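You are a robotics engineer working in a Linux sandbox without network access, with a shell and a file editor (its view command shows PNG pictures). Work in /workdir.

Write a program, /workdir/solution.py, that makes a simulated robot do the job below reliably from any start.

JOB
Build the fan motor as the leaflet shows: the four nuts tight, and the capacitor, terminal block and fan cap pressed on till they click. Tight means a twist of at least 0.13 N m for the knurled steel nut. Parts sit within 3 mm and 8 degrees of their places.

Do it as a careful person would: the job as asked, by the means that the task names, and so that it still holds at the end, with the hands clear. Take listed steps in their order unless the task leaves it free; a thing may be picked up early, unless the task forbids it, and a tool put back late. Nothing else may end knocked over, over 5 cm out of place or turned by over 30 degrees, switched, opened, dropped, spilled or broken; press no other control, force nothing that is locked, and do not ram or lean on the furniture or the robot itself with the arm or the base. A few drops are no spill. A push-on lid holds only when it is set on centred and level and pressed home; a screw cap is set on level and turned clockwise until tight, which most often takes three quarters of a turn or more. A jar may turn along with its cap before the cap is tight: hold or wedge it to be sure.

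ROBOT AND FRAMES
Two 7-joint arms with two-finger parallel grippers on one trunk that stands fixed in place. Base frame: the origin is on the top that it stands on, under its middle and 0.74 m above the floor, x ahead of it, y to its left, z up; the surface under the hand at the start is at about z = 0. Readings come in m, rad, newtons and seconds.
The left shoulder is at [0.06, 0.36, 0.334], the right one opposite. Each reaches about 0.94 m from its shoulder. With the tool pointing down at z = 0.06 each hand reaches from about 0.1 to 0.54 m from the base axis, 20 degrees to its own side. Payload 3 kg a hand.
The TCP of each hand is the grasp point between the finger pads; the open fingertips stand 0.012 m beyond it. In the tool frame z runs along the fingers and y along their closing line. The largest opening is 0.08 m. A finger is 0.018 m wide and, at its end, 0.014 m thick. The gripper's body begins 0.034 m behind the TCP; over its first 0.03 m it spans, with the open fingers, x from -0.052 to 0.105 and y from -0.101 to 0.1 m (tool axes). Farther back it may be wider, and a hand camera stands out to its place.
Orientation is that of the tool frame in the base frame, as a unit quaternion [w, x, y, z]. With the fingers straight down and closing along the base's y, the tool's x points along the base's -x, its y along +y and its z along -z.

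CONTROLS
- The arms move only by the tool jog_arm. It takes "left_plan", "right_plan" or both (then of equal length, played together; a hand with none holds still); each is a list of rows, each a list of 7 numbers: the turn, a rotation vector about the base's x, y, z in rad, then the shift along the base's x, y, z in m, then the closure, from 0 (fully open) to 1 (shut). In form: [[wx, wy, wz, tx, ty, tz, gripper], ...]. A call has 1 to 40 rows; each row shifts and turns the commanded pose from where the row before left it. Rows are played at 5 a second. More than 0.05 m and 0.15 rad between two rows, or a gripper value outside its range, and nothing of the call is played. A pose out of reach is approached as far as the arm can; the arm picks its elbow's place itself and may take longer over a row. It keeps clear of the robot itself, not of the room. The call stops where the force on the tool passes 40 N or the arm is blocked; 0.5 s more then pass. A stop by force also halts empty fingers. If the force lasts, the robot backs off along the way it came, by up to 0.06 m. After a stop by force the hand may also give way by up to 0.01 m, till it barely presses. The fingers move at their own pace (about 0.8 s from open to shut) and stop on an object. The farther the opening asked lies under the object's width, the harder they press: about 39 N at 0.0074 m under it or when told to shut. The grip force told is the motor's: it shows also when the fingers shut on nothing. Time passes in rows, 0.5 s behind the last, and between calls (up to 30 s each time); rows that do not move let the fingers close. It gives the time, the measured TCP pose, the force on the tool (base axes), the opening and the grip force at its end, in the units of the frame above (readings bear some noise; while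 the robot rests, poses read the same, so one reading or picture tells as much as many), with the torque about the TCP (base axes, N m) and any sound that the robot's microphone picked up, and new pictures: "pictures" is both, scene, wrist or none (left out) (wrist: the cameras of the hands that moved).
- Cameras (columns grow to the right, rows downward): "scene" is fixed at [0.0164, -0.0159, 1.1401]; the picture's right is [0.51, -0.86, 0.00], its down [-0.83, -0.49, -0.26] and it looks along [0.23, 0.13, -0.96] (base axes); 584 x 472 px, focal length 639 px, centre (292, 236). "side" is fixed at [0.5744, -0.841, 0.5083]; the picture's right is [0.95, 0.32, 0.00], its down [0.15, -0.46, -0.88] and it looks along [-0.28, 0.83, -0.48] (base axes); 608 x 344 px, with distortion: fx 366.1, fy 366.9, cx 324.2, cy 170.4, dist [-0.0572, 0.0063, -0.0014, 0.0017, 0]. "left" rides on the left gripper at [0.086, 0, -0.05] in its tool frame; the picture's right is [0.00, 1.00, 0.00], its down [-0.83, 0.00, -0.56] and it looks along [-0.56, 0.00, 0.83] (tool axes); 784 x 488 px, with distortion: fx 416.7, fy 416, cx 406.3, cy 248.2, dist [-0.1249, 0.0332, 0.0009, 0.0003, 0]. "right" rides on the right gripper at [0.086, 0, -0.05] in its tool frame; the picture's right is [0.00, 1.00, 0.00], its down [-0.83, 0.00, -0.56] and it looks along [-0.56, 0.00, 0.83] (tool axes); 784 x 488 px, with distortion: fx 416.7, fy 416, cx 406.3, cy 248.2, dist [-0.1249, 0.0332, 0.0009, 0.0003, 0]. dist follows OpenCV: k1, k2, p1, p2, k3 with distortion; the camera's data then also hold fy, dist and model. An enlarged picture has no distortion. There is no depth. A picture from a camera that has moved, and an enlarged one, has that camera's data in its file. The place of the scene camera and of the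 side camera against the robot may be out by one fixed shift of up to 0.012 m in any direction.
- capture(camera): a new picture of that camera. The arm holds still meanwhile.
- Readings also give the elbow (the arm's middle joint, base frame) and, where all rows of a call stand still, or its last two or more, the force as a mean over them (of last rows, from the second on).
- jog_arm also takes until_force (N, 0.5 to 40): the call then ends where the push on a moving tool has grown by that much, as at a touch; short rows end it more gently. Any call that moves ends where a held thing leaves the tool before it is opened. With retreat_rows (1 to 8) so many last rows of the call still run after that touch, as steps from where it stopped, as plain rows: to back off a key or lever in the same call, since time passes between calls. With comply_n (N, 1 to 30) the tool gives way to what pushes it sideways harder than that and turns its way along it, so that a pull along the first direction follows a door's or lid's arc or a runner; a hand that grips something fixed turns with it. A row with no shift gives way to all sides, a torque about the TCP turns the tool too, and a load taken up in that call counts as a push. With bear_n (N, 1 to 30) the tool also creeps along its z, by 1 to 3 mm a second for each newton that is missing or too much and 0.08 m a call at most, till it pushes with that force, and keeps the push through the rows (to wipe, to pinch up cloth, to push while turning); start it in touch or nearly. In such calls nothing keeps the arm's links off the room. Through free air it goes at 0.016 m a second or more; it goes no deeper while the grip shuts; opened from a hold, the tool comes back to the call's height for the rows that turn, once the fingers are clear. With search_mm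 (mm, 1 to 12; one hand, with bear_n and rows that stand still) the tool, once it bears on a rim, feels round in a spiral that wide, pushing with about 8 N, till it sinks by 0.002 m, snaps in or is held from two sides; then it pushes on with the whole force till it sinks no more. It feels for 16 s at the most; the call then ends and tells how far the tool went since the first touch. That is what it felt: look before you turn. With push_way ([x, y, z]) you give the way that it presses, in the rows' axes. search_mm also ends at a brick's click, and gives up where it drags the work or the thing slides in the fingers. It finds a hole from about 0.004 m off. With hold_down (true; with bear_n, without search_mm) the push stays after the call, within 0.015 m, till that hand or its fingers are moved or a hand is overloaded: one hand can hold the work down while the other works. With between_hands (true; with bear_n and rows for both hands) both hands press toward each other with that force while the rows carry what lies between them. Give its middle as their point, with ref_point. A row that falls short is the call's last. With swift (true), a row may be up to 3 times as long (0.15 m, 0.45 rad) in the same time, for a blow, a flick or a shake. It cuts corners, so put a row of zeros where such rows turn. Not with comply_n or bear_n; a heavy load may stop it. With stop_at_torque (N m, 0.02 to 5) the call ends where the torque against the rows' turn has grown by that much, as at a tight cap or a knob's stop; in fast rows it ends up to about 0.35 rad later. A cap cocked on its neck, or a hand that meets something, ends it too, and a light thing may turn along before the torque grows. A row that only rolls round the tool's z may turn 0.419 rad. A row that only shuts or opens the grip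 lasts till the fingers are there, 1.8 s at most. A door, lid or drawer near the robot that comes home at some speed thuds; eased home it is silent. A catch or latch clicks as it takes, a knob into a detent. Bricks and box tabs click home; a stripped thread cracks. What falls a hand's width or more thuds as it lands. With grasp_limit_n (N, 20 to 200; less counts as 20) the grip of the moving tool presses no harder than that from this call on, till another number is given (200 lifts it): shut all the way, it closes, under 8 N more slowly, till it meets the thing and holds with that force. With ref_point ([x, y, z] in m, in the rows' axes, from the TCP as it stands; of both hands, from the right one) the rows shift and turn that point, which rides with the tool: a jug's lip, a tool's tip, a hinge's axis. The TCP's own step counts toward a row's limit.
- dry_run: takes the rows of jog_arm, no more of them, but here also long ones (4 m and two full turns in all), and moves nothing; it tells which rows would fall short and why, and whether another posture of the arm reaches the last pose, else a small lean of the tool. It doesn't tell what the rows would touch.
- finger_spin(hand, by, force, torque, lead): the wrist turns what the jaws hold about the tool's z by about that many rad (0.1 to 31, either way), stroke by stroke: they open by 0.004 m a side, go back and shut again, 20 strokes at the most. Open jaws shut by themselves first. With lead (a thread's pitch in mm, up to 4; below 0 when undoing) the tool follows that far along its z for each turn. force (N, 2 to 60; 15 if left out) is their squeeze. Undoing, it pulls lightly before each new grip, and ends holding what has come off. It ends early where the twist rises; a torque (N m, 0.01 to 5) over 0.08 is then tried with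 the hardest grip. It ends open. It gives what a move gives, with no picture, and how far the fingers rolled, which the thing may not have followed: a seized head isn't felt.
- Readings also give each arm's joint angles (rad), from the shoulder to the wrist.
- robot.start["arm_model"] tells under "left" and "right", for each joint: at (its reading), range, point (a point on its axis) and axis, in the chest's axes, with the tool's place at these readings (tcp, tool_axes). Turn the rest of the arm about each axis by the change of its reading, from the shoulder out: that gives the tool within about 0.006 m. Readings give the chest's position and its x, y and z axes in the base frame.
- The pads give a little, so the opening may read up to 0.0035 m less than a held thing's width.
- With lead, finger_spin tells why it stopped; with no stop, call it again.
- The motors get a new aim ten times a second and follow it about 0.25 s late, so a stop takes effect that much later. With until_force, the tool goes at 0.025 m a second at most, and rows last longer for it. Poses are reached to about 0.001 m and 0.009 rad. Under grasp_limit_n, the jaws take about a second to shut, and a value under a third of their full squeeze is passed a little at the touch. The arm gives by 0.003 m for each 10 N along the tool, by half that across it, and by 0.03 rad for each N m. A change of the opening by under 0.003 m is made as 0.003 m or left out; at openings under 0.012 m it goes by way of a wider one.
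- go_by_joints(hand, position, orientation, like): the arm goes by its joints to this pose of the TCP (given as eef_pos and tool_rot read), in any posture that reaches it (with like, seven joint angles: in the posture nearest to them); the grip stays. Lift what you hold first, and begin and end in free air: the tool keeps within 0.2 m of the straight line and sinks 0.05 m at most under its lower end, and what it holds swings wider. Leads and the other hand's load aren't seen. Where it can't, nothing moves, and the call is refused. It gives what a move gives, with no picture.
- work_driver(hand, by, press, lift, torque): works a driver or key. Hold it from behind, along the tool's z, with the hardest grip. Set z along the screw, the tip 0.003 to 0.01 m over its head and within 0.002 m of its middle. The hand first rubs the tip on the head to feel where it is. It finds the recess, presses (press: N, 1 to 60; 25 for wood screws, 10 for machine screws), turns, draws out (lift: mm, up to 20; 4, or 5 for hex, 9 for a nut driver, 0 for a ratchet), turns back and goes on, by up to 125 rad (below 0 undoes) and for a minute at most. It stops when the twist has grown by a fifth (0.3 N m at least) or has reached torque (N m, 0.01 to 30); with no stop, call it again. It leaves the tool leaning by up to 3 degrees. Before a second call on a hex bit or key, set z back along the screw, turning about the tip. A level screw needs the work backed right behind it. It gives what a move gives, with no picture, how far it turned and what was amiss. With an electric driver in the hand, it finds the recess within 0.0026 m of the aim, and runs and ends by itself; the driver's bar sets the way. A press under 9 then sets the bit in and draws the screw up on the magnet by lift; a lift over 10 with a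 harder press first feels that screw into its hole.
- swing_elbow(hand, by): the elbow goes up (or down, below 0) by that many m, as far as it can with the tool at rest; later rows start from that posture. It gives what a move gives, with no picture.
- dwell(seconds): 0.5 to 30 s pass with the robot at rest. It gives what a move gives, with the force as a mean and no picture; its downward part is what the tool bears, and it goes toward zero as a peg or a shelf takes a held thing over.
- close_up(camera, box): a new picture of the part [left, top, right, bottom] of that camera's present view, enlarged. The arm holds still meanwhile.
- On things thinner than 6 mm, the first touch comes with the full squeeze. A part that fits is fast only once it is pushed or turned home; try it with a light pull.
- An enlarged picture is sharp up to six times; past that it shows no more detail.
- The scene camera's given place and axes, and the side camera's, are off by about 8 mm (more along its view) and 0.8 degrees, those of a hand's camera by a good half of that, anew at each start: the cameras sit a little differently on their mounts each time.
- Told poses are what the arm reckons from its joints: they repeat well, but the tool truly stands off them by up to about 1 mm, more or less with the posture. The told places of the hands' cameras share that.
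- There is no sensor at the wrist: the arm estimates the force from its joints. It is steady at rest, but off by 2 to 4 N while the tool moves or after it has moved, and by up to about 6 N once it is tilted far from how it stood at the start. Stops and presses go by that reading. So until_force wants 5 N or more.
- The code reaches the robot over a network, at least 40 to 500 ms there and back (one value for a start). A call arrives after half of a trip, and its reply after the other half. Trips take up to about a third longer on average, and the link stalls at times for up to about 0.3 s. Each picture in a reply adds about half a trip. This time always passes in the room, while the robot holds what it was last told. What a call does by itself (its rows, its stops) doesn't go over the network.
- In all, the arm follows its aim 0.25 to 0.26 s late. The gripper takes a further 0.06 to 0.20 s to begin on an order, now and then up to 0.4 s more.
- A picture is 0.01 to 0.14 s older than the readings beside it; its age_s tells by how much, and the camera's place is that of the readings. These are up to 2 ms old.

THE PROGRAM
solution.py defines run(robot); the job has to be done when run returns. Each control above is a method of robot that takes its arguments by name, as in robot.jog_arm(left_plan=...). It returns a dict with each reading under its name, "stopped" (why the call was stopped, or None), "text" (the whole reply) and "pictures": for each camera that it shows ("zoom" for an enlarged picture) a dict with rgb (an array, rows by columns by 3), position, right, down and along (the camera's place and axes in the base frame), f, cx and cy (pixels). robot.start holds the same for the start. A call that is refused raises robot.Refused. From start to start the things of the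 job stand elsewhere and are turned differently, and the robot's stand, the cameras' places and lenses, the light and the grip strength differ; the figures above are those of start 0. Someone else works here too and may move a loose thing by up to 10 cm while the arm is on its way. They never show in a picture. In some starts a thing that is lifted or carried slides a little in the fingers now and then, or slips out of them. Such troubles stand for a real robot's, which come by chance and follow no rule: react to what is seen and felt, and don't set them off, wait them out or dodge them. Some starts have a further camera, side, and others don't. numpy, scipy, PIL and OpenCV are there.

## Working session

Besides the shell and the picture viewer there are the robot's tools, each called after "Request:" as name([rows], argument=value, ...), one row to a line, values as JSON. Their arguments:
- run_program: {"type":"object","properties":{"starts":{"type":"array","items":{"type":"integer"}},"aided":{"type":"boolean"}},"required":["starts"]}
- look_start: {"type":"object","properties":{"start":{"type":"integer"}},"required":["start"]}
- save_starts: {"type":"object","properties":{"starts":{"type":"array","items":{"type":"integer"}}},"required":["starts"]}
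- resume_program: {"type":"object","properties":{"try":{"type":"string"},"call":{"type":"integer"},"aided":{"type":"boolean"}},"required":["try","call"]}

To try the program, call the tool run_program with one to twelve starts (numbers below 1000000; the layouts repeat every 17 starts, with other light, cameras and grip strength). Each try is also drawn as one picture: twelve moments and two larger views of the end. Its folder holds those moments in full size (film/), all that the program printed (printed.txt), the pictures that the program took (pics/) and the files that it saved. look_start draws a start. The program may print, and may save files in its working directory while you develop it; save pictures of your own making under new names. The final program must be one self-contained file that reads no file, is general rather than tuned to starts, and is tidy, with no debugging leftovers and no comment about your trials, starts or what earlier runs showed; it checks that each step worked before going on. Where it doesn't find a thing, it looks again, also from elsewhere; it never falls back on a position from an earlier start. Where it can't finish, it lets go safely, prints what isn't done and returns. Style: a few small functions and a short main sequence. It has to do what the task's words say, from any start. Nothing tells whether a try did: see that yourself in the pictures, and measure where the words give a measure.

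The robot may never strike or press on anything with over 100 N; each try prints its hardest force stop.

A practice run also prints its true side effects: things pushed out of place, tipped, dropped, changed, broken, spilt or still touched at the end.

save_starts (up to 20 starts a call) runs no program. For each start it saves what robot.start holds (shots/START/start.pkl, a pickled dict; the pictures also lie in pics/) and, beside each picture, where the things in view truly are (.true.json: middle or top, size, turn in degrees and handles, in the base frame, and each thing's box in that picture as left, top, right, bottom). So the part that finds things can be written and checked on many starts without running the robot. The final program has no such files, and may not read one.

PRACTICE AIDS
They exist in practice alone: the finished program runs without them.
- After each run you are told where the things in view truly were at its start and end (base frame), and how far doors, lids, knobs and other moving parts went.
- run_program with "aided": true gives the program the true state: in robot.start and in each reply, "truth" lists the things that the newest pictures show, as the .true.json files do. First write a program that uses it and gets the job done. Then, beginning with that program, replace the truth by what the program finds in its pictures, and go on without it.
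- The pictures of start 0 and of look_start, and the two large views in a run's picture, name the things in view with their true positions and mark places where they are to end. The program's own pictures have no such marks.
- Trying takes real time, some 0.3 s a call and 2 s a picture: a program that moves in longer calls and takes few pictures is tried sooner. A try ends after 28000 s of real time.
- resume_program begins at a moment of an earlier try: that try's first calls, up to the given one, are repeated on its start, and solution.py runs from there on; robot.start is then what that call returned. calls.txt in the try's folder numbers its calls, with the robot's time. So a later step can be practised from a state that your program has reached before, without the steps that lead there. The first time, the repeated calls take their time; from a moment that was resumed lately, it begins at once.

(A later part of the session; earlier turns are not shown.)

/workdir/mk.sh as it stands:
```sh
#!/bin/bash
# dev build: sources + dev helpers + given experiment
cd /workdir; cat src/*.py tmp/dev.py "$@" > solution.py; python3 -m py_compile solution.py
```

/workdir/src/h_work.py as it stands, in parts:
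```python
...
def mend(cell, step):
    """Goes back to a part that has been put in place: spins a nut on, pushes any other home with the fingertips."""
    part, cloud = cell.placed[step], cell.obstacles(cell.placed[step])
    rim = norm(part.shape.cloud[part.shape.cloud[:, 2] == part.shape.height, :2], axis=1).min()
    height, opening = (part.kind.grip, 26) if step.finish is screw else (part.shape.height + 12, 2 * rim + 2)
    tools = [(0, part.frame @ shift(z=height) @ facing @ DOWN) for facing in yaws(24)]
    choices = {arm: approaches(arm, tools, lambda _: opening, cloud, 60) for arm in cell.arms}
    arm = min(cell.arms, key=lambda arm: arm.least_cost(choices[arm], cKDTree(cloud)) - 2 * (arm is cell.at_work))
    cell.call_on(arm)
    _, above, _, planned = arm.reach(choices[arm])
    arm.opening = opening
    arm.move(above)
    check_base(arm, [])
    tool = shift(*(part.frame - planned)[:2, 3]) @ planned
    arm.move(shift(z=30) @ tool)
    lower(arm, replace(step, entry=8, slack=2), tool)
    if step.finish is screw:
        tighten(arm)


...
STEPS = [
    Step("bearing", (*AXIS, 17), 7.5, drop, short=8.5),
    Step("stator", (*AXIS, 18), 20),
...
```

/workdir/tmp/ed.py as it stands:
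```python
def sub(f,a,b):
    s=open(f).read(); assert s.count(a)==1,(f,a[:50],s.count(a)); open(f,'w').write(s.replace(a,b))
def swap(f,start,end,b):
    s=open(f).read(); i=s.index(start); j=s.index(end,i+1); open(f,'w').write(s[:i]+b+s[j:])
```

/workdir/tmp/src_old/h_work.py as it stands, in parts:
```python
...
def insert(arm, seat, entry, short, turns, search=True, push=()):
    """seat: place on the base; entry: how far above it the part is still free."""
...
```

Request:
run_program(starts=[41,44,46,49,34,35], aided=true)

```text
start 41: the program ran to its end; ended at 275 s after 146 calls; force stops 0; side effects: none; picture: runs/031_start41/film.png
truly, at the start (base frame, m): motor base middle [0.366, -0.097, 0.041], turned -96.0 degrees; ball bearing middle [0.35, 0.185, 0.017], turned -90.0 degrees; ball bearing middle [0.35, 0.105, 0.017], turned -90.0 degrees; small wound stator middle [0.156, -0.002, 0.023], turned -155.0 degrees; rotor middle [0.135, 0.072, 0.052], turned -10.0 degrees; distance sleeve middle [0.27, 0.235, 0.034], turned -90.0 degrees; distance sleeve middle [0.27, 0.175, 0.034], turned -90.0 degrees; distance sleeve middle [0.27, 0.115, 0.034], turned -90.0 degrees; distance sleeve middle [0.27, 0.055, 0.034], turned -90.0 degrees; end shield middle [0.441, -0.473, 0.015], turned -3.0 degrees; white fan middle [0.232, -0.576, 0.008], turned -2.0 degrees; knurled steel nut middle [0.246, -0.13, 0.007], turned -18.0 degrees; knurled steel nut middle [0.275, -0.368, 0.013], turned -170.0 degrees; knurled steel nut middle [0.117, -0.226, 0.007], turned -75.0 degrees; knurled steel nut middle [0.271, -0.454, 0.013], turned -90.0 degrees; capacitor middle [0.127, -0.496, 0.013], turned 165.0 degrees
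truly, at the end (base frame, m): motor base middle [0.366, -0.097, 0.041], turned -96.0 degrees; ball bearing middle [0.35, 0.185, 0.017], turned -90.0 degrees; ball bearing middle [0.37, -0.063, 0.021], turned -165.0 degrees; small wound stator middle [0.37, -0.062, 0.041], turned -142.0 degrees; rotor middle [0.135, 0.072, 0.052], turned -10.0 degrees; distance sleeve middle [0.27, 0.235, 0.034], turned -90.0 degrees; distance sleeve middle [0.27, 0.175, 0.034], turned -90.0 degrees; distance sleeve middle [0.27, 0.115, 0.034], turned -90.0 degrees; distance sleeve middle [0.27, 0.055, 0.034], turned -90.0 degrees; end shield middle [0.441, -0.473, 0.015], turned -3.0 degrees; white fan middle [0.232, -0.576, 0.008], turned -2.0 degrees; knurled steel nut middle [0.246, -0.13, 0.007], turned -18.0 degrees; knurled steel nut middle [0.275, -0.368, 0.013], turned -170.0 degrees; knurled steel nut middle [0.117, -0.226, 0.007], turned -75.0 degrees; knurled steel nut middle [0.271, -0.454, 0.013], turned -90.0 degrees; capacitor middle [0.127, -0.496, 0.013], turned 165.0 degrees
moved cap
calls 146 cpu 69 |

start 44: the program ran to its end; ended at 294 s after 146 calls; force stops 0; side effects: none; picture: runs/031_start44/film.png
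truly, at the start (base frame, m): motor base middle [0.352, 0.042, 0.041], turned -89.0 degrees; ball bearing middle [0.35, 0.335, 0.017], turned -90.0 degrees; ball bearing middle [0.35, 0.255, 0.017], turned -90.0 degrees; small wound stator middle [0.218, 0.399, 0.027], turned -93.0 degrees; rotor middle [0.151, 0.234, 0.052], turned -128.0 degrees; distance sleeve middle [0.27, 0.385, 0.034], turned -90.0 degrees; distance sleeve middle [0.27, 0.325, 0.034], turned -90.0 degrees; distance sleeve middle [0.27, 0.265, 0.034], turned -90.0 degrees; distance sleeve middle [0.27, 0.205, 0.034], turned -90.0 degrees; end shield middle [0.418, -0.17, 0.015], turned 84.0 degrees; white fan middle [0.37, -0.41, 0.008], turned -166.0 degrees; knurled steel nut middle [0.136, 0.009, 0.007], turned 135.0 degrees; knurled steel nut middle [0.254, 0.08, 0.007], turned -70.0 degrees; knurled steel nut middle [0.262, -0.204, 0.013], turned 142.0 degrees; knurled steel nut middle [0.267, -0.308, 0.013], turned -87.0 degrees; capacitor middle [0.144, -0.229, 0.013], turned -156.0 degrees
truly, at the end (base frame, m): motor base middle [0.352, 0.042, 0.041], turned -89.0 degrees; ball bearing middle [0.35, 0.335, 0.017], turned -90.0 degrees; ball bearing middle [0.351, 0.077, 0.021], turned 76.0 degrees; small wound stator middle [0.352, 0.077, 0.041], turned -112.0 degrees; rotor middle [0.151, 0.234, 0.052], turned -128.0 degrees; distance sleeve middle [0.157, -0.088, 0.028], turned -98.0 degrees; distance sleeve middle [0.27, 0.325, 0.034], turned -90.0 degrees; distance sleeve middle [0.27, 0.265, 0.034], turned -90.0 degrees; distance sleeve middle [0.27, 0.205, 0.034], turned -90.0 degrees; end shield middle [0.418, -0.17, 0.015], turned 84.0 degrees; white fan middle [0.37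, -0.41, 0.008], turned -166.0 degrees; knurled steel nut middle [0.136, 0.009, 0.007], turned 135.0 degrees; knurled steel nut middle [0.254, 0.08, 0.007], turned -70.0 degrees; knurled steel nut middle [0.262, -0.204, 0.013], turned 142.0 degrees; knurled steel nut middle [0.267, -0.308, 0.013], turned -87.0 degrees; capacitor middle [0.144, -0.229, 0.013], turned -156.0 degrees
calls 146 cpu 80 |

start 46: the program ran to its end; ended at 271 s after 127 calls; force stops 0; side effects: none; picture: runs/031_start46/film.png
truly, at the start (base frame, m): motor base middle [0.344, 0.086, 0.041], turned -90.0 degrees; ball bearing middle [0.35, 0.385, 0.017], turned -90.0 degrees; ball bearing middle [0.35, 0.305, 0.017], turned -90.0 degrees; small wound stator middle [0.54, 0.415, 0.023], turned -161.0 degrees; rotor middle [0.081, 0.224, 0.052], turned 99.0 degrees; distance sleeve middle [0.27, 0.435, 0.034], turned -90.0 degrees; distance sleeve middle [0.27, 0.375, 0.034], turned -90.0 degrees; distance sleeve middle [0.27, 0.315, 0.034], turned -90.0 degrees; distance sleeve middle [0.27, 0.255, 0.034], turned -90.0 degrees; end shield middle [0.461, -0.021, 0.013], turned 1.0 degrees; white fan middle [0.366, -0.329, 0.01], turned -141.0 degrees; knurled steel nut middle [0.309, -0.169, 0.013], turned 174.0 degrees; knurled steel nut middle [0.283, -0.041, 0.013], turned 127.0 degrees; knurled steel nut middle [0.255, 0.014, 0.007], turned -169.0 degrees; knurled steel nut middle [0.265, -0.26, 0.013], turned -90.0 degrees; capacitor middle [0.231, 0.135, 0.013], turned -92.0 degrees
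truly, at the end (base frame, m): motor base middle [0.344, 0.086, 0.041], turned -90.0 degrees; ball bearing middle [0.35, 0.385, 0.017], turned -90.0 degrees; ball bearing middle [0.344, 0.121, 0.021], turned -169.0 degrees; small wound stator middle [0.344, 0.121, 0.041], turned 142.0 degrees; rotor middle [0.081, 0.224, 0.052], turned 99.0 degrees; distance sleeve middle [0.27, 0.435, 0.034], turned -90.0 degrees; distance sleeve middle [0.27, 0.375, 0.034], turned -90.0 degrees; distance sleeve middle [0.27, 0.315, 0.034], turned -90.0 degrees; distance sleeve middle [0.27, 0.255, 0.034], turned -90.0 degrees; end shield middle [0.461, -0.021, 0.013], turned 1.0 degrees; white fan middle [0.366, -0.329, 0.01], turned -141.0 degrees; knurled steel nut middle [0.309, -0.169, 0.013], turned 174.0 degrees; knurled steel nut middle [0.283, -0.041, 0.013], turned 127.0 degrees; knurled steel nut middle [0.255, 0.014, 0.007], turned -169.0 degrees; knurled steel nut middle [0.265, -0.26, 0.013], turned -90.0 degrees; capacitor middle [0.231, 0.135, 0.013], turned -92.0 degrees
calls 127 cpu 67 |

start 49: the program ran to its end; ended at 292 s after 158 calls; force stops 0; side effects: none; picture: runs/031_start49/film.png
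truly, at the start (base frame, m): motor base middle [0.354, 0.09, 0.041], turned -91.0 degrees; ball bearing middle [0.337, 0.413, 0.017], turned -96.0 degrees; ball bearing middle [0.329, 0.334, 0.017], turned -96.0 degrees; small wound stator middle [0.382, 0.484, 0.029], turned -176.0 degrees; rotor middle [0.61, 0.359, 0.052], turned -141.0 degrees; distance sleeve middle [0.262, 0.471, 0.034], turned -96.0 degrees; distance sleeve middle [0.256, 0.411, 0.034], turned -96.0 degrees; distance sleeve middle [0.251, 0.351, 0.034], turned -96.0 degrees; distance sleeve middle [0.245, 0.292, 0.034], turned -96.0 degrees; end shield middle [0.376, -0.373, 0.009], turned 24.0 degrees; white fan middle [0.458, -0.099, 0.014], turned -1.0 degrees; knurled steel nut middle [0.187, 0.136, 0.007], turned -74.0 degrees; knurled steel nut middle [0.357, -0.207, 0.013], turned -75.0 degrees; knurled steel nut middle [0.221, -0.083, 0.009], turned -90.0 degrees; knurled steel nut middle [0.265, -0.26, 0.013], turned -90.0 degrees; capacitor middle [0.403, -0.24, 0.019], turned -10.0 degrees
truly, at the end (base frame, m): motor base middle [0.353, 0.09, 0.041], turned -91.0 degrees; ball bearing middle [0.353, 0.126, 0.021], turned 142.0 degrees; ball bearing middle [0.329, 0.334, 0.017], turned -96.0 degrees; small wound stator middle [0.353, 0.126, 0.041], turned 151.0 degrees; rotor middle [0.61, 0.359, 0.052], turned -141.0 degrees; distance sleeve middle [0.262, 0.471, 0.034], turned -96.0 degrees; distance sleeve middle [0.256, 0.411, 0.034], turned -96.0 degrees; distance sleeve middle [0.251, 0.351, 0.034], turned -96.0 degrees; distance sleeve middle [0.245, 0.292, 0.034], turned -96.0 degrees; end shield middle [0.376, -0.373, 0.009], turned 24.0 degrees; white fan middle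 [0.458, -0.099, 0.014], turned -1.0 degrees; knurled steel nut middle [0.187, 0.136, 0.007], turned -74.0 degrees; knurled steel nut middle [0.16, -0.09, 0.009], turned 90.0 degrees; knurled steel nut middle [0.265, -0.26, 0.013], turned -90.0 degrees; capacitor middle [0.406, -0.239, 0.019], turned 27.0 degrees; green terminal block middle [0.26, -0.023, 0.007], turned 136.0 degrees
moved nut
calls 158 cpu 73 |

start 34: the program ran to its end; ended at 349 s after 154 calls; force stops 0; side effects: none; picture: runs/031_start34/film.png
truly, at the start (base frame, m): motor base middle [0.358, 0.075, 0.041], turned -84.0 degrees; ball bearing middle [0.334, 0.37, 0.017], turned -88.0 degrees; ball bearing middle [0.337, 0.29, 0.017], turned -88.0 degrees; small wound stator middle [0.492, 0.456, 0.027], turned -51.0 degrees; rotor middle [0.266, 0.526, 0.052], turned 149.0 degrees; distance sleeve middle [0.252, 0.417, 0.034], turned -88.0 degrees; distance sleeve middle [0.255, 0.357, 0.034], turned -88.0 degrees; distance sleeve middle [0.257, 0.297, 0.034], turned -88.0 degrees; distance sleeve middle [0.259, 0.237, 0.034], turned -88.0 degrees; end shield middle [0.435, -0.121, 0.015], turned -90.0 degrees; white fan middle [0.337, -0.405, 0.008], turned 139.0 degrees; knurled steel nut middle [0.327, -0.27, 0.013], turned 160.0 degrees; knurled steel nut middle [0.254, -0.024, 0.007], turned 136.0 degrees; knurled steel nut middle [0.213, 0.055, 0.007], turned 13.0 degrees; knurled steel nut middle [0.265, -0.278, 0.013], turned -90.0 degrees; capacitor middle [0.095, -0.129, 0.013], turned -46.0 degrees
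truly, at the end (base frame, m): motor base middle [0.358, 0.076, 0.041], turned -84.0 degrees; ball bearing middle [0.354, 0.11, 0.021], turned 117.0 degrees; ball bearing middle [0.337, 0.29, 0.017], turned -88.0 degrees; small wound stator middle [0.354, 0.111, 0.041], turned -90.0 degrees; rotor middle [0.266, 0.526, 0.052], turned 149.0 degrees; distance sleeve middle [0.252, 0.417, 0.034], turned -88.0 degrees; distance sleeve middle [0.255, 0.357, 0.034], turned -88.0 degrees; distance sleeve middle [0.257, 0.297, 0.034], turned -88.0 degrees; distance sleeve middle [0.259, 0.237, 0.034], turned -88.0 degrees; end shield middle [0.435, -0.121, 0.015], turned -90.0 degrees; white fan middle [0.337, -0.405, 0.008], turned 139.0 degrees; knurled steel nut middle [0.327, -0.27, 0.013], turned 160.0 degrees; knurled steel nut middle [0.254, -0.024, 0.007], turned 136.0 degrees; knurled steel nut middle [0.213, 0.055, 0.007], turned 13.0 degrees; knurled steel nut middle [0.265, -0.278, 0.013], turned -90.0 degrees; capacitor middle [0.095, -0.129, 0.013], turned -46.0 degrees
calls 154 cpu 71 | 115: the stator is not where it was; 120: the stator is gone from its place

start 35: the program ran to its end; ended at 214 s after 111 calls; force stops 0; side effects: none; picture: runs/031_start35/film.png
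truly, at the start (base frame, m): motor base middle [0.29, 0.049, 0.041], turned -82.0 degrees; ball bearing middle [0.286, 0.335, 0.017], turned -94.0 degrees; ball bearing middle [0.28, 0.256, 0.017], turned -94.0 degrees; small wound stator middle [0.429, 0.372, 0.029], turned -103.0 degrees; rotor middle [0.41, -0.022, 0.052], turned -126.0 degrees; distance sleeve middle [0.209, 0.391, 0.034], turned -94.0 degrees; distance sleeve middle [0.205, 0.331, 0.034], turned -94.0 degrees; distance sleeve middle [0.201, 0.271, 0.034], turned -94.0 degrees; distance sleeve middle [0.197, 0.211, 0.034], turned -94.0 degrees; end shield middle [0.383, -0.152, 0.015], turned -90.0 degrees; white fan middle [0.333, -0.41, 0.008], turned 110.0 degrees; knurled steel nut middle [0.178, -0.27, 0.007], turned -18.0 degrees; knurled steel nut middle [0.308, -0.115, 0.013], turned 128.0 degrees; knurled steel nut middle [0.058, -0.212, 0.007], turned -13.0 degrees; knurled steel nut middle [0.215, -0.31, 0.013], turned -90.0 degrees; capacitor middle [0.129, 0.003, 0.013], turned -141.0 degrees
truly, at the end (base frame, m): motor base middle [0.29, 0.049, 0.041], turned -82.0 degrees; ball bearing middle [0.286, 0.335, 0.017], turned -94.0 degrees; ball bearing middle [0.285, 0.084, 0.021], turned -44.0 degrees; small wound stator middle [0.285, 0.084, 0.041], turned -171.0 degrees; rotor middle [0.41, -0.022, 0.052], turned -126.0 degrees; distance sleeve middle [0.209, 0.391, 0.034], turned -94.0 degrees; distance sleeve middle [0.205, 0.331, 0.034], turned -94.0 degrees; distance sleeve middle [0.201, 0.271, 0.034], turned -94.0 degrees; distance sleeve middle [0.197, 0.211, 0.034], turned -94.0 degrees; end shield middle [0.383, -0.152, 0.015], turned -90.0 degrees; white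 fan middle [0.333, -0.41, 0.008], turned 110.0 degrees; knurled steel nut middle [0.178, -0.27, 0.007], turned -18.0 degrees; knurled steel nut middle [0.308, -0.115, 0.013], turned 128.0 degrees; knurled steel nut middle [0.058, -0.212, 0.007], turned -13.0 degrees; knurled steel nut middle [0.215, -0.31, 0.013], turned -90.0 degrees; capacitor middle [0.129, 0.003, 0.013], turned -141.0 degrees
calls 111 cpu 55 |
```

```bash
cd /workdir; for s in 41 44 46 49 34 35; do echo == $s; grep -A14 "MEND" runs/031_start$s/log.txt | grep "lowered\|proud\|     at\|TROUBLE" | cut -c1-170; done; grep -h "FOUND" runs/031_start46/log.txt runs/031_start49/log.txt | cut -c1-900; grep "PICK\|SET\|set down\|TROUBLE\|FIND" runs/031_start44/log.txt runs/031_start49/log.txt | cut -c12-200
```

```text
== 41
[98 198s cpu59 w358]   lowered [-1.07 -0.12  0.46] [-0.3  1.1  1.6] [ 0.78  0.35 -0.01  2.6   0.02  0.2  -0.73] ''
[100 199s cpu59 w362]   proud bearing 0.41 fit 0.92 like 0.82 clear 0.94 [-0.21  0.11  0.33 -3.67 -4.46  0.  ] ERR[-1.3 -0.3 -1.5]t0
== 44
[80 170s cpu53 w321]      at [351.4  76.2  36.6] [0.2 1.  0.4] [-0.06, 0.13, 0.26] gap 10.4
[80 170s cpu53 w321]   lowered [-0.07 -0.37  0.84] [0.2 1.  0.4] [ 0.55  0.32  0.16  2.66 -0.31  0.17  1.02] ''
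[82 172s cpu53 w325]   proud bearing 0.15 fit 0.9 like 0.81 clear 0.94 [-0.06 -0.09  0.06  3.24 -5.18  0.  ] ERR[ 0.5 -0.4 -0.5]t0
== 46
[99 224s cpu63 w415]      at [343.6 121.2  36.2] [-0.5 -1.9  0.8] [0.13, -0.09, 0.22] gap 10.8
[99 224s cpu63 w415]   lowered [-0.4  -0.37  1.27] [-0.5 -1.9  0.8] [ 0.7   0.27  0.    2.77 -0.01  0.1  -0.87] ''
[101 226s cpu63 w419]   proud bearing -0.43 fit 0.93 like 0.87 clear 0.94 [ 0.18  0.43 -0.49  0.6   3.99  0.  ] ERR[ 0.   0.6 -1.3]t0
== 49
[112 214s cpu61 w416]   lowered [ 0.39 -0.18  1.79] [-0.3  1.8  5.9] [ 0.67  0.27  0.    2.76 -0.02  0.11 -0.89] ''
[114 216s cpu61 w420]   proud bearing -0.56 fit 0.92 like 0.84 clear 0.88 [-0.16  0.33 -0.58  0.11  0.9   0.  ] ERR[-0.9 -0.4 -1.2]t0
== 34
[108 259s cpu60 w424]      at [353.9 109.7  36. ] [-0.1  0.5  1.5] [0.14, 0.14, -0.04] gap 10.6
[108 259s cpu60 w424]   lowered [-0.51 -0.2   1.12] [-0.1  0.5  1.5] [ 0.69  0.29  0.    2.73 -0.05  0.13 -2.29] ''
[110 261s cpu60 w429]   proud bearing 0.03 fit 0.93 like 0.87 clear 0.91 [ 0.31  0.3  -0.02 -3.01 -1.52  0.  ] ERR[ 0.4 -0.1 -1.8]t0
[115 272s cpu62 w447] TROUBLE the stator is not where it was in advance take_part pick refine
[120 284s cpu65 w463] TROUBLE the stator is gone from its place in build advance take_part pick
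== 35
[82 169s cpu51 w325]   lowered [0.48 0.17 0.72] [-1.2  1.3  3.8] [ 1.09  0.45  0.01  2.38 -0.01  0.31 -2.18] ''
[84 171s cpu51 w329]   proud bearing 0.01 fit 0.91 like 0.88 clear 0.94 [-0.27  0.16 -0.05 -3.38 -2.95  0.01] ERR[-0.3 -0.2 -1.1]t0
[55 116s cpu53 w251] FOUND base[344.  86.  40.]1.00 fan[ 367. -327.    9.]1.00 shield[460. -21.  11.]1.00 bearing[350. 385.  16.]1.00 bearing[350. 305.  16.]1.00 stator[541. 415.  21.]1.00 sleeve[270. 315.  33.]1.00 sleeve[270. 255.  33.]1.00 sleeve[270. 435.  32.]1.00 sleeve[270. 375.  33.]1.00 stand[440. 270.  16.]1.00 cap[319. -27.   8.]1.00 block[207.  53.   6.]0.02 nut[ 265. -259.   11.]1.00 nut[283. -41.  11.]1.00 nut[ 308. -169.   11.]1.00 nut[254.  14.   5.]1.00 capacitor[231. 136.  12.]-0.01 rotor[ 81. 224.  50.]1.00
[66 141s cpu51 w287] FOUND base[353.  90.  40.]1.00 fan[455. -99.  14.]1.00 shield[ 376. -373.    8.]1.00 bearing[335. 413.  15.]1.00 bearing[327. 333.   9.]1.00 stator[381. 484.  27.]1.00 sleeve[260. 471.  32.]1.00 sleeve[243. 291.  34.]1.00 sleeve[254. 411.  32.]1.00 sleeve[249. 351.  34.]1.00 stand[414. 290.  17.]1.00 cap[ 227. -250.    8.]0.87 block[259. -21.   9.]-0.01 nut[186. 137.   6.]1.00 nut[ 264. -260.   12.]1.00 nut[ 356. -207.   12.]1.00 nut[220. -82.  10.]-0.01 capacitor[ 403. -240.   20.]0.05 rotor[609. 359.  50.]1.00
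art44/log.txt:[57 131s cpu50 w254] PICK left bearing [350.13 254.7   15.8 ] top [350.55 255.61 210.  ] tool [  350.17   254.78    27.8    307.56 -3122.71    10.14] slant [0. 0. 0.] [-0.21 -
art44/log.txt:[84 190s cpu67 w357] PICK left sleeve [270.07 385.02  33.05] top [354.06 351.22 210.  ] tool [  272.26   384.37    63.87  -462.52 -2305.25  -184.29] slant [0. 0. 0.] [ 0.16 -0
art44/log.txt:[92 201s cpu67 w379] SET left
art44/log.txt:[101 216s cpu67 w403]   set down [157.43 -87.71  28.16] [-0.  0.  1.]
art44/log.txt:[103 225s cpu73 w416] PICK left stator [218.02 399.75  23.75] top [302.85 359.47 210.  ] tool [  218.96   398.52    41.6   -442.66 -2351.59  -236.65] slant [0. 0. 0.] [ 0.07 -
art44/log.txt:[111 238s cpu74 w441] SET left
art44/log.txt:[119 251s cpu75 w462]   set down [140.68 123.26  23.23] [-0.  0.  1.]
art44/log.txt:[122 260s cpu77 w474] PICK right stator [140.68 123.26  23.23] top [140.68 123.26 210.  ] tool [  140.68   123.26    38.23  2428.48 -1993.01    -0.  ] slant [0. 0. 0.] [ 0.89 
art49/log.txt:[70 152s cpu54 w302] PICK left bearing [335.35 413.04  14.71] top [384.85 423.26 210.  ] tool [  335.39   413.11    26.71   612.11 -3077.3      7.55] slant [0. 0. 0.] [ 1.92  
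art49/log.txt:[78 163s cpu55 w320] SET left
art49/log.txt:[89 180s cpu55 w349]   set down [ 308.9  -118.62    8.37] [-0.  0.  1.]
art49/log.txt:[90 184s cpu59 w357] PICK left bearing [ 308.9  -118.62    8.37] top [ 308.9  -118.62  210.  ] tool [  308.9   -118.62    20.37 -2221.44 -2221.44    -0.  ] slant [0. 0. 0.] [ 
art49/log.txt:[116 222s cpu63 w428] PICK left stator [381.31 483.93  27.12] top [382.79 484.01 210.  ] tool [  381.5    483.94    42.12 -1475.7  -2760.84    10.42] slant [0. 0. 0.] [-0.36 -
art49/log.txt:[136 253s cpu68 w490] PICK left nut [220.36 -81.6    9.57] top [218.71 -81.62 210.  ] tool [  220.27   -81.6     17.57 -3141.45   -13.97   -18.6 ] slant [0. 0. 0.] [ 1.12 -0.0
art49/log.txt:[144 265s cpu69 w512] SET left
art49/log.txt:[153 285s cpu73 w552]   set down [159.01 -89.86   7.46] [-0.98 -0.2   0.  ]
```

```bash
cd /workdir && sed -n '/STEP 0/,/STEP 1/p' runs/031_start49/log.txt | cut -c1-230 | head -30; sed -n '/STEP 1/,/INSTALL/p' runs/031_start34/log.txt | cut -c1-250 | head -30
```

```text
[66 141s cpu51 w287] STEP 0 bearing
[70 152s cpu54 w302] PICK left bearing [335.35 413.04  14.71] top [384.85 423.26 210.  ] tool [  335.39   413.11    26.71   612.11 -3077.3      7.55] slant [0. 0. 0.] [ 1.92  0.93 -2.01  2.82  0.95  1.11 -0.5 ]
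[71 152s cpu54 w303]   see recognise bearing fit 0 like 0.97 clear 1.0 [335.97 412.91  10.25 -14.52   7.07 -99.93] ERR[-1.  -0.  -3.3]t0 [1.97]
[73 154s cpu54 w306]   see refine bearing fit 0.72 like 0.84 clear 1.0 [ 335.81  412.82   11.38   -2.62   13.12 -100.  ] d [-0.14 -0.14  1.14] ERR[-1.1 -0.2 -2.1]t0
[75 157s cpu54 w312]   see refine bearing fit 0.8 like 0.88 clear 1.0 [335.83 412.77  11.5    1.68   8.19 -99.98] d [ 0.   -0.06  0.11] ERR[-1.1 -0.2 -2. ]t0
[76 159s cpu54 w314]   gripped bearing 20.7 want 21.99 N 24.8 [0.6 0.6 1.5]
[78 163s cpu55 w320] SET left
[84 172s cpu55 w338]   see check_load bearing fit 0.95 like 0.84 clear 0.94 [  309.77  -120.29    49.34    -7.97    -3.4  -2062.4 ] d [-0.51 -0.05  0.02] ERR[-1.2 -0.3 -1.2]t1
[84 172s cpu55 w338]   held bearing gap 20.7 [  -0.43   -0.    -15.03   -1.52    6.01 -495.  ] change [ 0.   -0.53  0.    0.   -0.    0.  ]
[86 176s cpu55 w344]    > jog_arm {'until_force': 6} stopped in row 11 (left hand): 
[86 176s cpu55 w344]      at [ 309.4 -119.    19.9] [0.2 0.  2.6] [-0.02, 0.15, 0.07] gap 20.7
[89 180s cpu55 w349]   set down [ 308.9  -118.62    8.37] [-0.  0.  1.]
[90 184s cpu59 w357] PICK left bearing [ 308.9  -118.62    8.37] top [ 308.9  -118.62  210.  ] tool [  308.9   -118.62    20.37 -2221.44 -2221.44    -0.  ] slant [0. 0. 0.] [ 1.12  0.14 -0.03  2.23  0.01  0.77 -0.48]
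[91 184s cpu59 w359]   see recognise bearing fit 0 like 0.89 clear 1.0 [  308.75  -119.93     3.99     2.26    -0.93 -2071.38] ERR[-0.3 -0.9 -2.5]t0 [1.84]
[93 186s cpu59 w362]   see refine bearing fit 0.79 like 0.89 clear 1.0 [  308.69  -119.83     4.29     3.39    -3.76 -2071.38] d [-0.06  0.1   0.3 ] ERR[-0.3 -0.8 -2.2]t0
[95 190s cpu59 w368]   see refine bearing fit 0.52 like 0.89 clear 1.0 [  308.65  -119.84     4.32    -0.05    -6.94 -2071.36] d [-0.04 -0.    0.03] ERR[-0.4 -0.8 -2.2]t0
[96 191s cpu59 w369]   gripped bearing 20.3 want 21.99 N 25.1 [-0.2  1.1  0.6]
[98 195s cpu59 w377] INSTALL left bearing (-35, 0, 17)
[100 197s cpu60 w383]   see check_load bearing fit 0.95 like 0.8 clear 0.94 [  352.3    126.35   194.69    -3.67     2.22 -2101.15] d [-0.41  0.92  0.41] ERR[-0.7  0.4 -1.8]t0
[100 197s cpu60 w383]   held bearing gap 20.3 [   0.19   -0.    -15.17   -0.54    2.11 -501.94] change [ 0.   -0.43  0.   -0.    0.   -0.  ]
[101 197s cpu60 w385]   see check_base base fit 0.92 like 0.71 clear 0.94 [  352.55    90.6     -0.83     1.8      0.97 -1586.81] d [-0.    0.19 -0.83] ERR[-1.5  0.5 -0.8]t0
[103 200s cpu60 w391]   see check_load bearing fit 0.96 like 0.85 clear 0.94 [  353.4    126.59    40.95     6.19    -3.26 -2110.45] d [0.03 0.91 0.41] ERR[-0.6  0.6 -1.5]t0
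[103 200s cpu60 w391]   held bearing gap 20.3 [   0.19   -0.43  -15.17   -0.54    2.11 -501.94] change [ 0.  0.  0. -0.  0. -0.]
[104 200s cpu60 w393]   see check_base base fit 0.88 like 0.61 clear 0.64 [  352.56    90.38    -1.38     0.39    -0.99 -1586.68] d [-0.03 -0.21 -1.38] ERR[-1.5  0.4 -1.4]t0
[105 202s cpu60 w398]   lowered [ 0.19 -0.59 -0.88] [0.9 1.  1.7] [ 0.66  0.26  0.    2.76 -0.07  0.12 -0.87] ''
[106 204s cpu60 w400]   let go 21.5 [1.2 1.6 2. ] ''
[107 207s cpu60 w404] MEND bearing
[110 210s cpu61 w411]   see check_base base fit 0.87 like 0.69 clear 0.8 [  351.91    90.58    -0.65     0.23    -0.46 -1576.85] d [-0.67  0.21 -0.65] ERR[-1.1  0.6 -0.7]t0
[112 214s cpu61 w416]   lowered [ 0.39 -0.18  1.79] [-0.3  1.8  5.9] [ 0.67  0.27  0.    2.76 -0.02  0.11 -0.89] ''
[114 216s cpu61 w420]   proud bearing -0.56 fit 0.92 like 0.84 clear 0.88 [-0.16  0.33 -0.58  0.11  0.9   0.  ] ERR[-0.9 -0.4 -1.2]t0
[111 264s cpu60 w433] STEP 1 stator
[112 268s cpu61 w438] PICK left stator [492.4  455.93  25.35] top [507.98 459.95 210.  ] tool [  494.44   456.46    40.2  -2377.77 -1951.38   197.01] slant [0. 0. 0.] [-0.12 -0.01 -0.11  2.4   0.01  0.9  -1.99]
[113 268s cpu62 w441]   see recognise stator fit 0 like 0.63 clear 1.0 [ 488.98  455.72    2.15  -39.39  144.57 -398.95] ERR[ 0.4 -0.1 -2.1]t9 [np.float64(1.45), np.float64(0.97), np.float64(0.91), 0.57, 0.59, 0.58, 0.76, 0.79, 0.62, np.float64(0.84)
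[115 272s cpu62 w447]   see refine stator fit 0.02 like -0.08 clear 1.0 [ 488.98  455.7     2.13  -39.82  144.43 -398.92] d [-0.   -0.01 -0.02] ERR[-56.6  61.9   1.9]t0
[115 272s cpu62 w447] TROUBLE the stator is not where it was in advance take_part pick refine
[119 284s cpu64 w461] PICK left stator [492.38 455.95  24.89] top [509.39 457.07 210.  ] tool [  494.6    456.09    39.73  1672.59 -2503.2   -112.1 ] slant [0. 0. 0.] [-0.19 -0.01 -0.02  2.4  -0.03  0.9   0.99]
[120 284s cpu65 w463]   see recognise stator fit 0 like -0.07 clear 1.0 [ 488.98  455.72    2.15  -39.39  144.57 -398.95] ERR[-56.6  61.9   1.9]t0 [np.float64(0.02), np.float64(0.07), np.float64(0.06), np.float64(0.32), np.float64(0.11), np.float64(0
[120 284s cpu65 w463] TROUBLE the stator is gone from its place in build advance take_part pick
[123 290s cpu65 w468] FIND stator [492.38 455.95  24.89]
[126 294s cpu65 w476]   cand stator 0.45@[550. 394.  22.]
[128 297s cpu67 w482]   see recognise stator fit 0 like 0.59 clear 1.0 [550.04 393.39  -1.26  -4.45   7.6   99.98] ERR[ 1.2 -0.5 -1.3]t0 [np.float64(1.34), np.float64(0.96), np.float64(1.27), 0.83, 0.63, 0.67, 0.76, 0.58, 0.73, 0.64, 0.77, 0.79, 0.73
[129 302s cpu68 w489] PICK left stator [550.21 393.51  21.74] top [551.1  394.09 210.  ] tool [  550.32   393.58    36.74 -1200.33 -2897.86    11.41] slant [0. 0. 0.] [-0.92  0.03  0.85  2.39 -0.03  0.74 -0.84]
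[130 302s cpu69 w491]   see recognise stator fit 0 like 0.56 clear 1.0 [549.49 393.36  -1.8    5.82   9.31 199.92] ERR[ 0.7 -0.8 -1.8]t0 [np.float64(1.29), np.float64(0.87), np.float64(1.27), 0.6, 0.56, 0.48, 0.48, 0.55, 0.72, 0.76, 0.77, np.float64(
[132 306s cpu69 w497]   see refine stator fit 0.6 like 0.61 clear 1.0 [549.53 393.44  -1.65   6.67   6.84 199.9 ] d [-0.02  0.06  0.15] ERR[ 0.7 -0.7 -1.6]t0
[134 311s cpu69 w505]   see refine stator fit 0.56 like 0.54 clear 0.96 [549.71 393.43  -1.71  -0.1    8.92 199.88] d [ 0.21  0.14 -0.07] ERR[ 0.9 -0.6 -1.7]t0
[135 314s cpu69 w507]   gripped stator 57.5 want 57.76 N 27.1 [ 0.4 -0.4  1.1]
[137 318s cpu69 w513] INSTALL left stator (-35, 0, 18)
```

```bash
cd /workdir && python3 - <<'EOF'
import sys; sys.path.insert(0,'tmp')
from ed import *
H='src/h_work.py'
sub(H,'replace(step, entry=8, slack=2)','replace(step, entry=8, slack=3)')
sub(H,'drop, short=8.5','drop, short=9.3')
EOF
./mk.sh; cp -r src tmp/src_032
```

```text
(no output)
```

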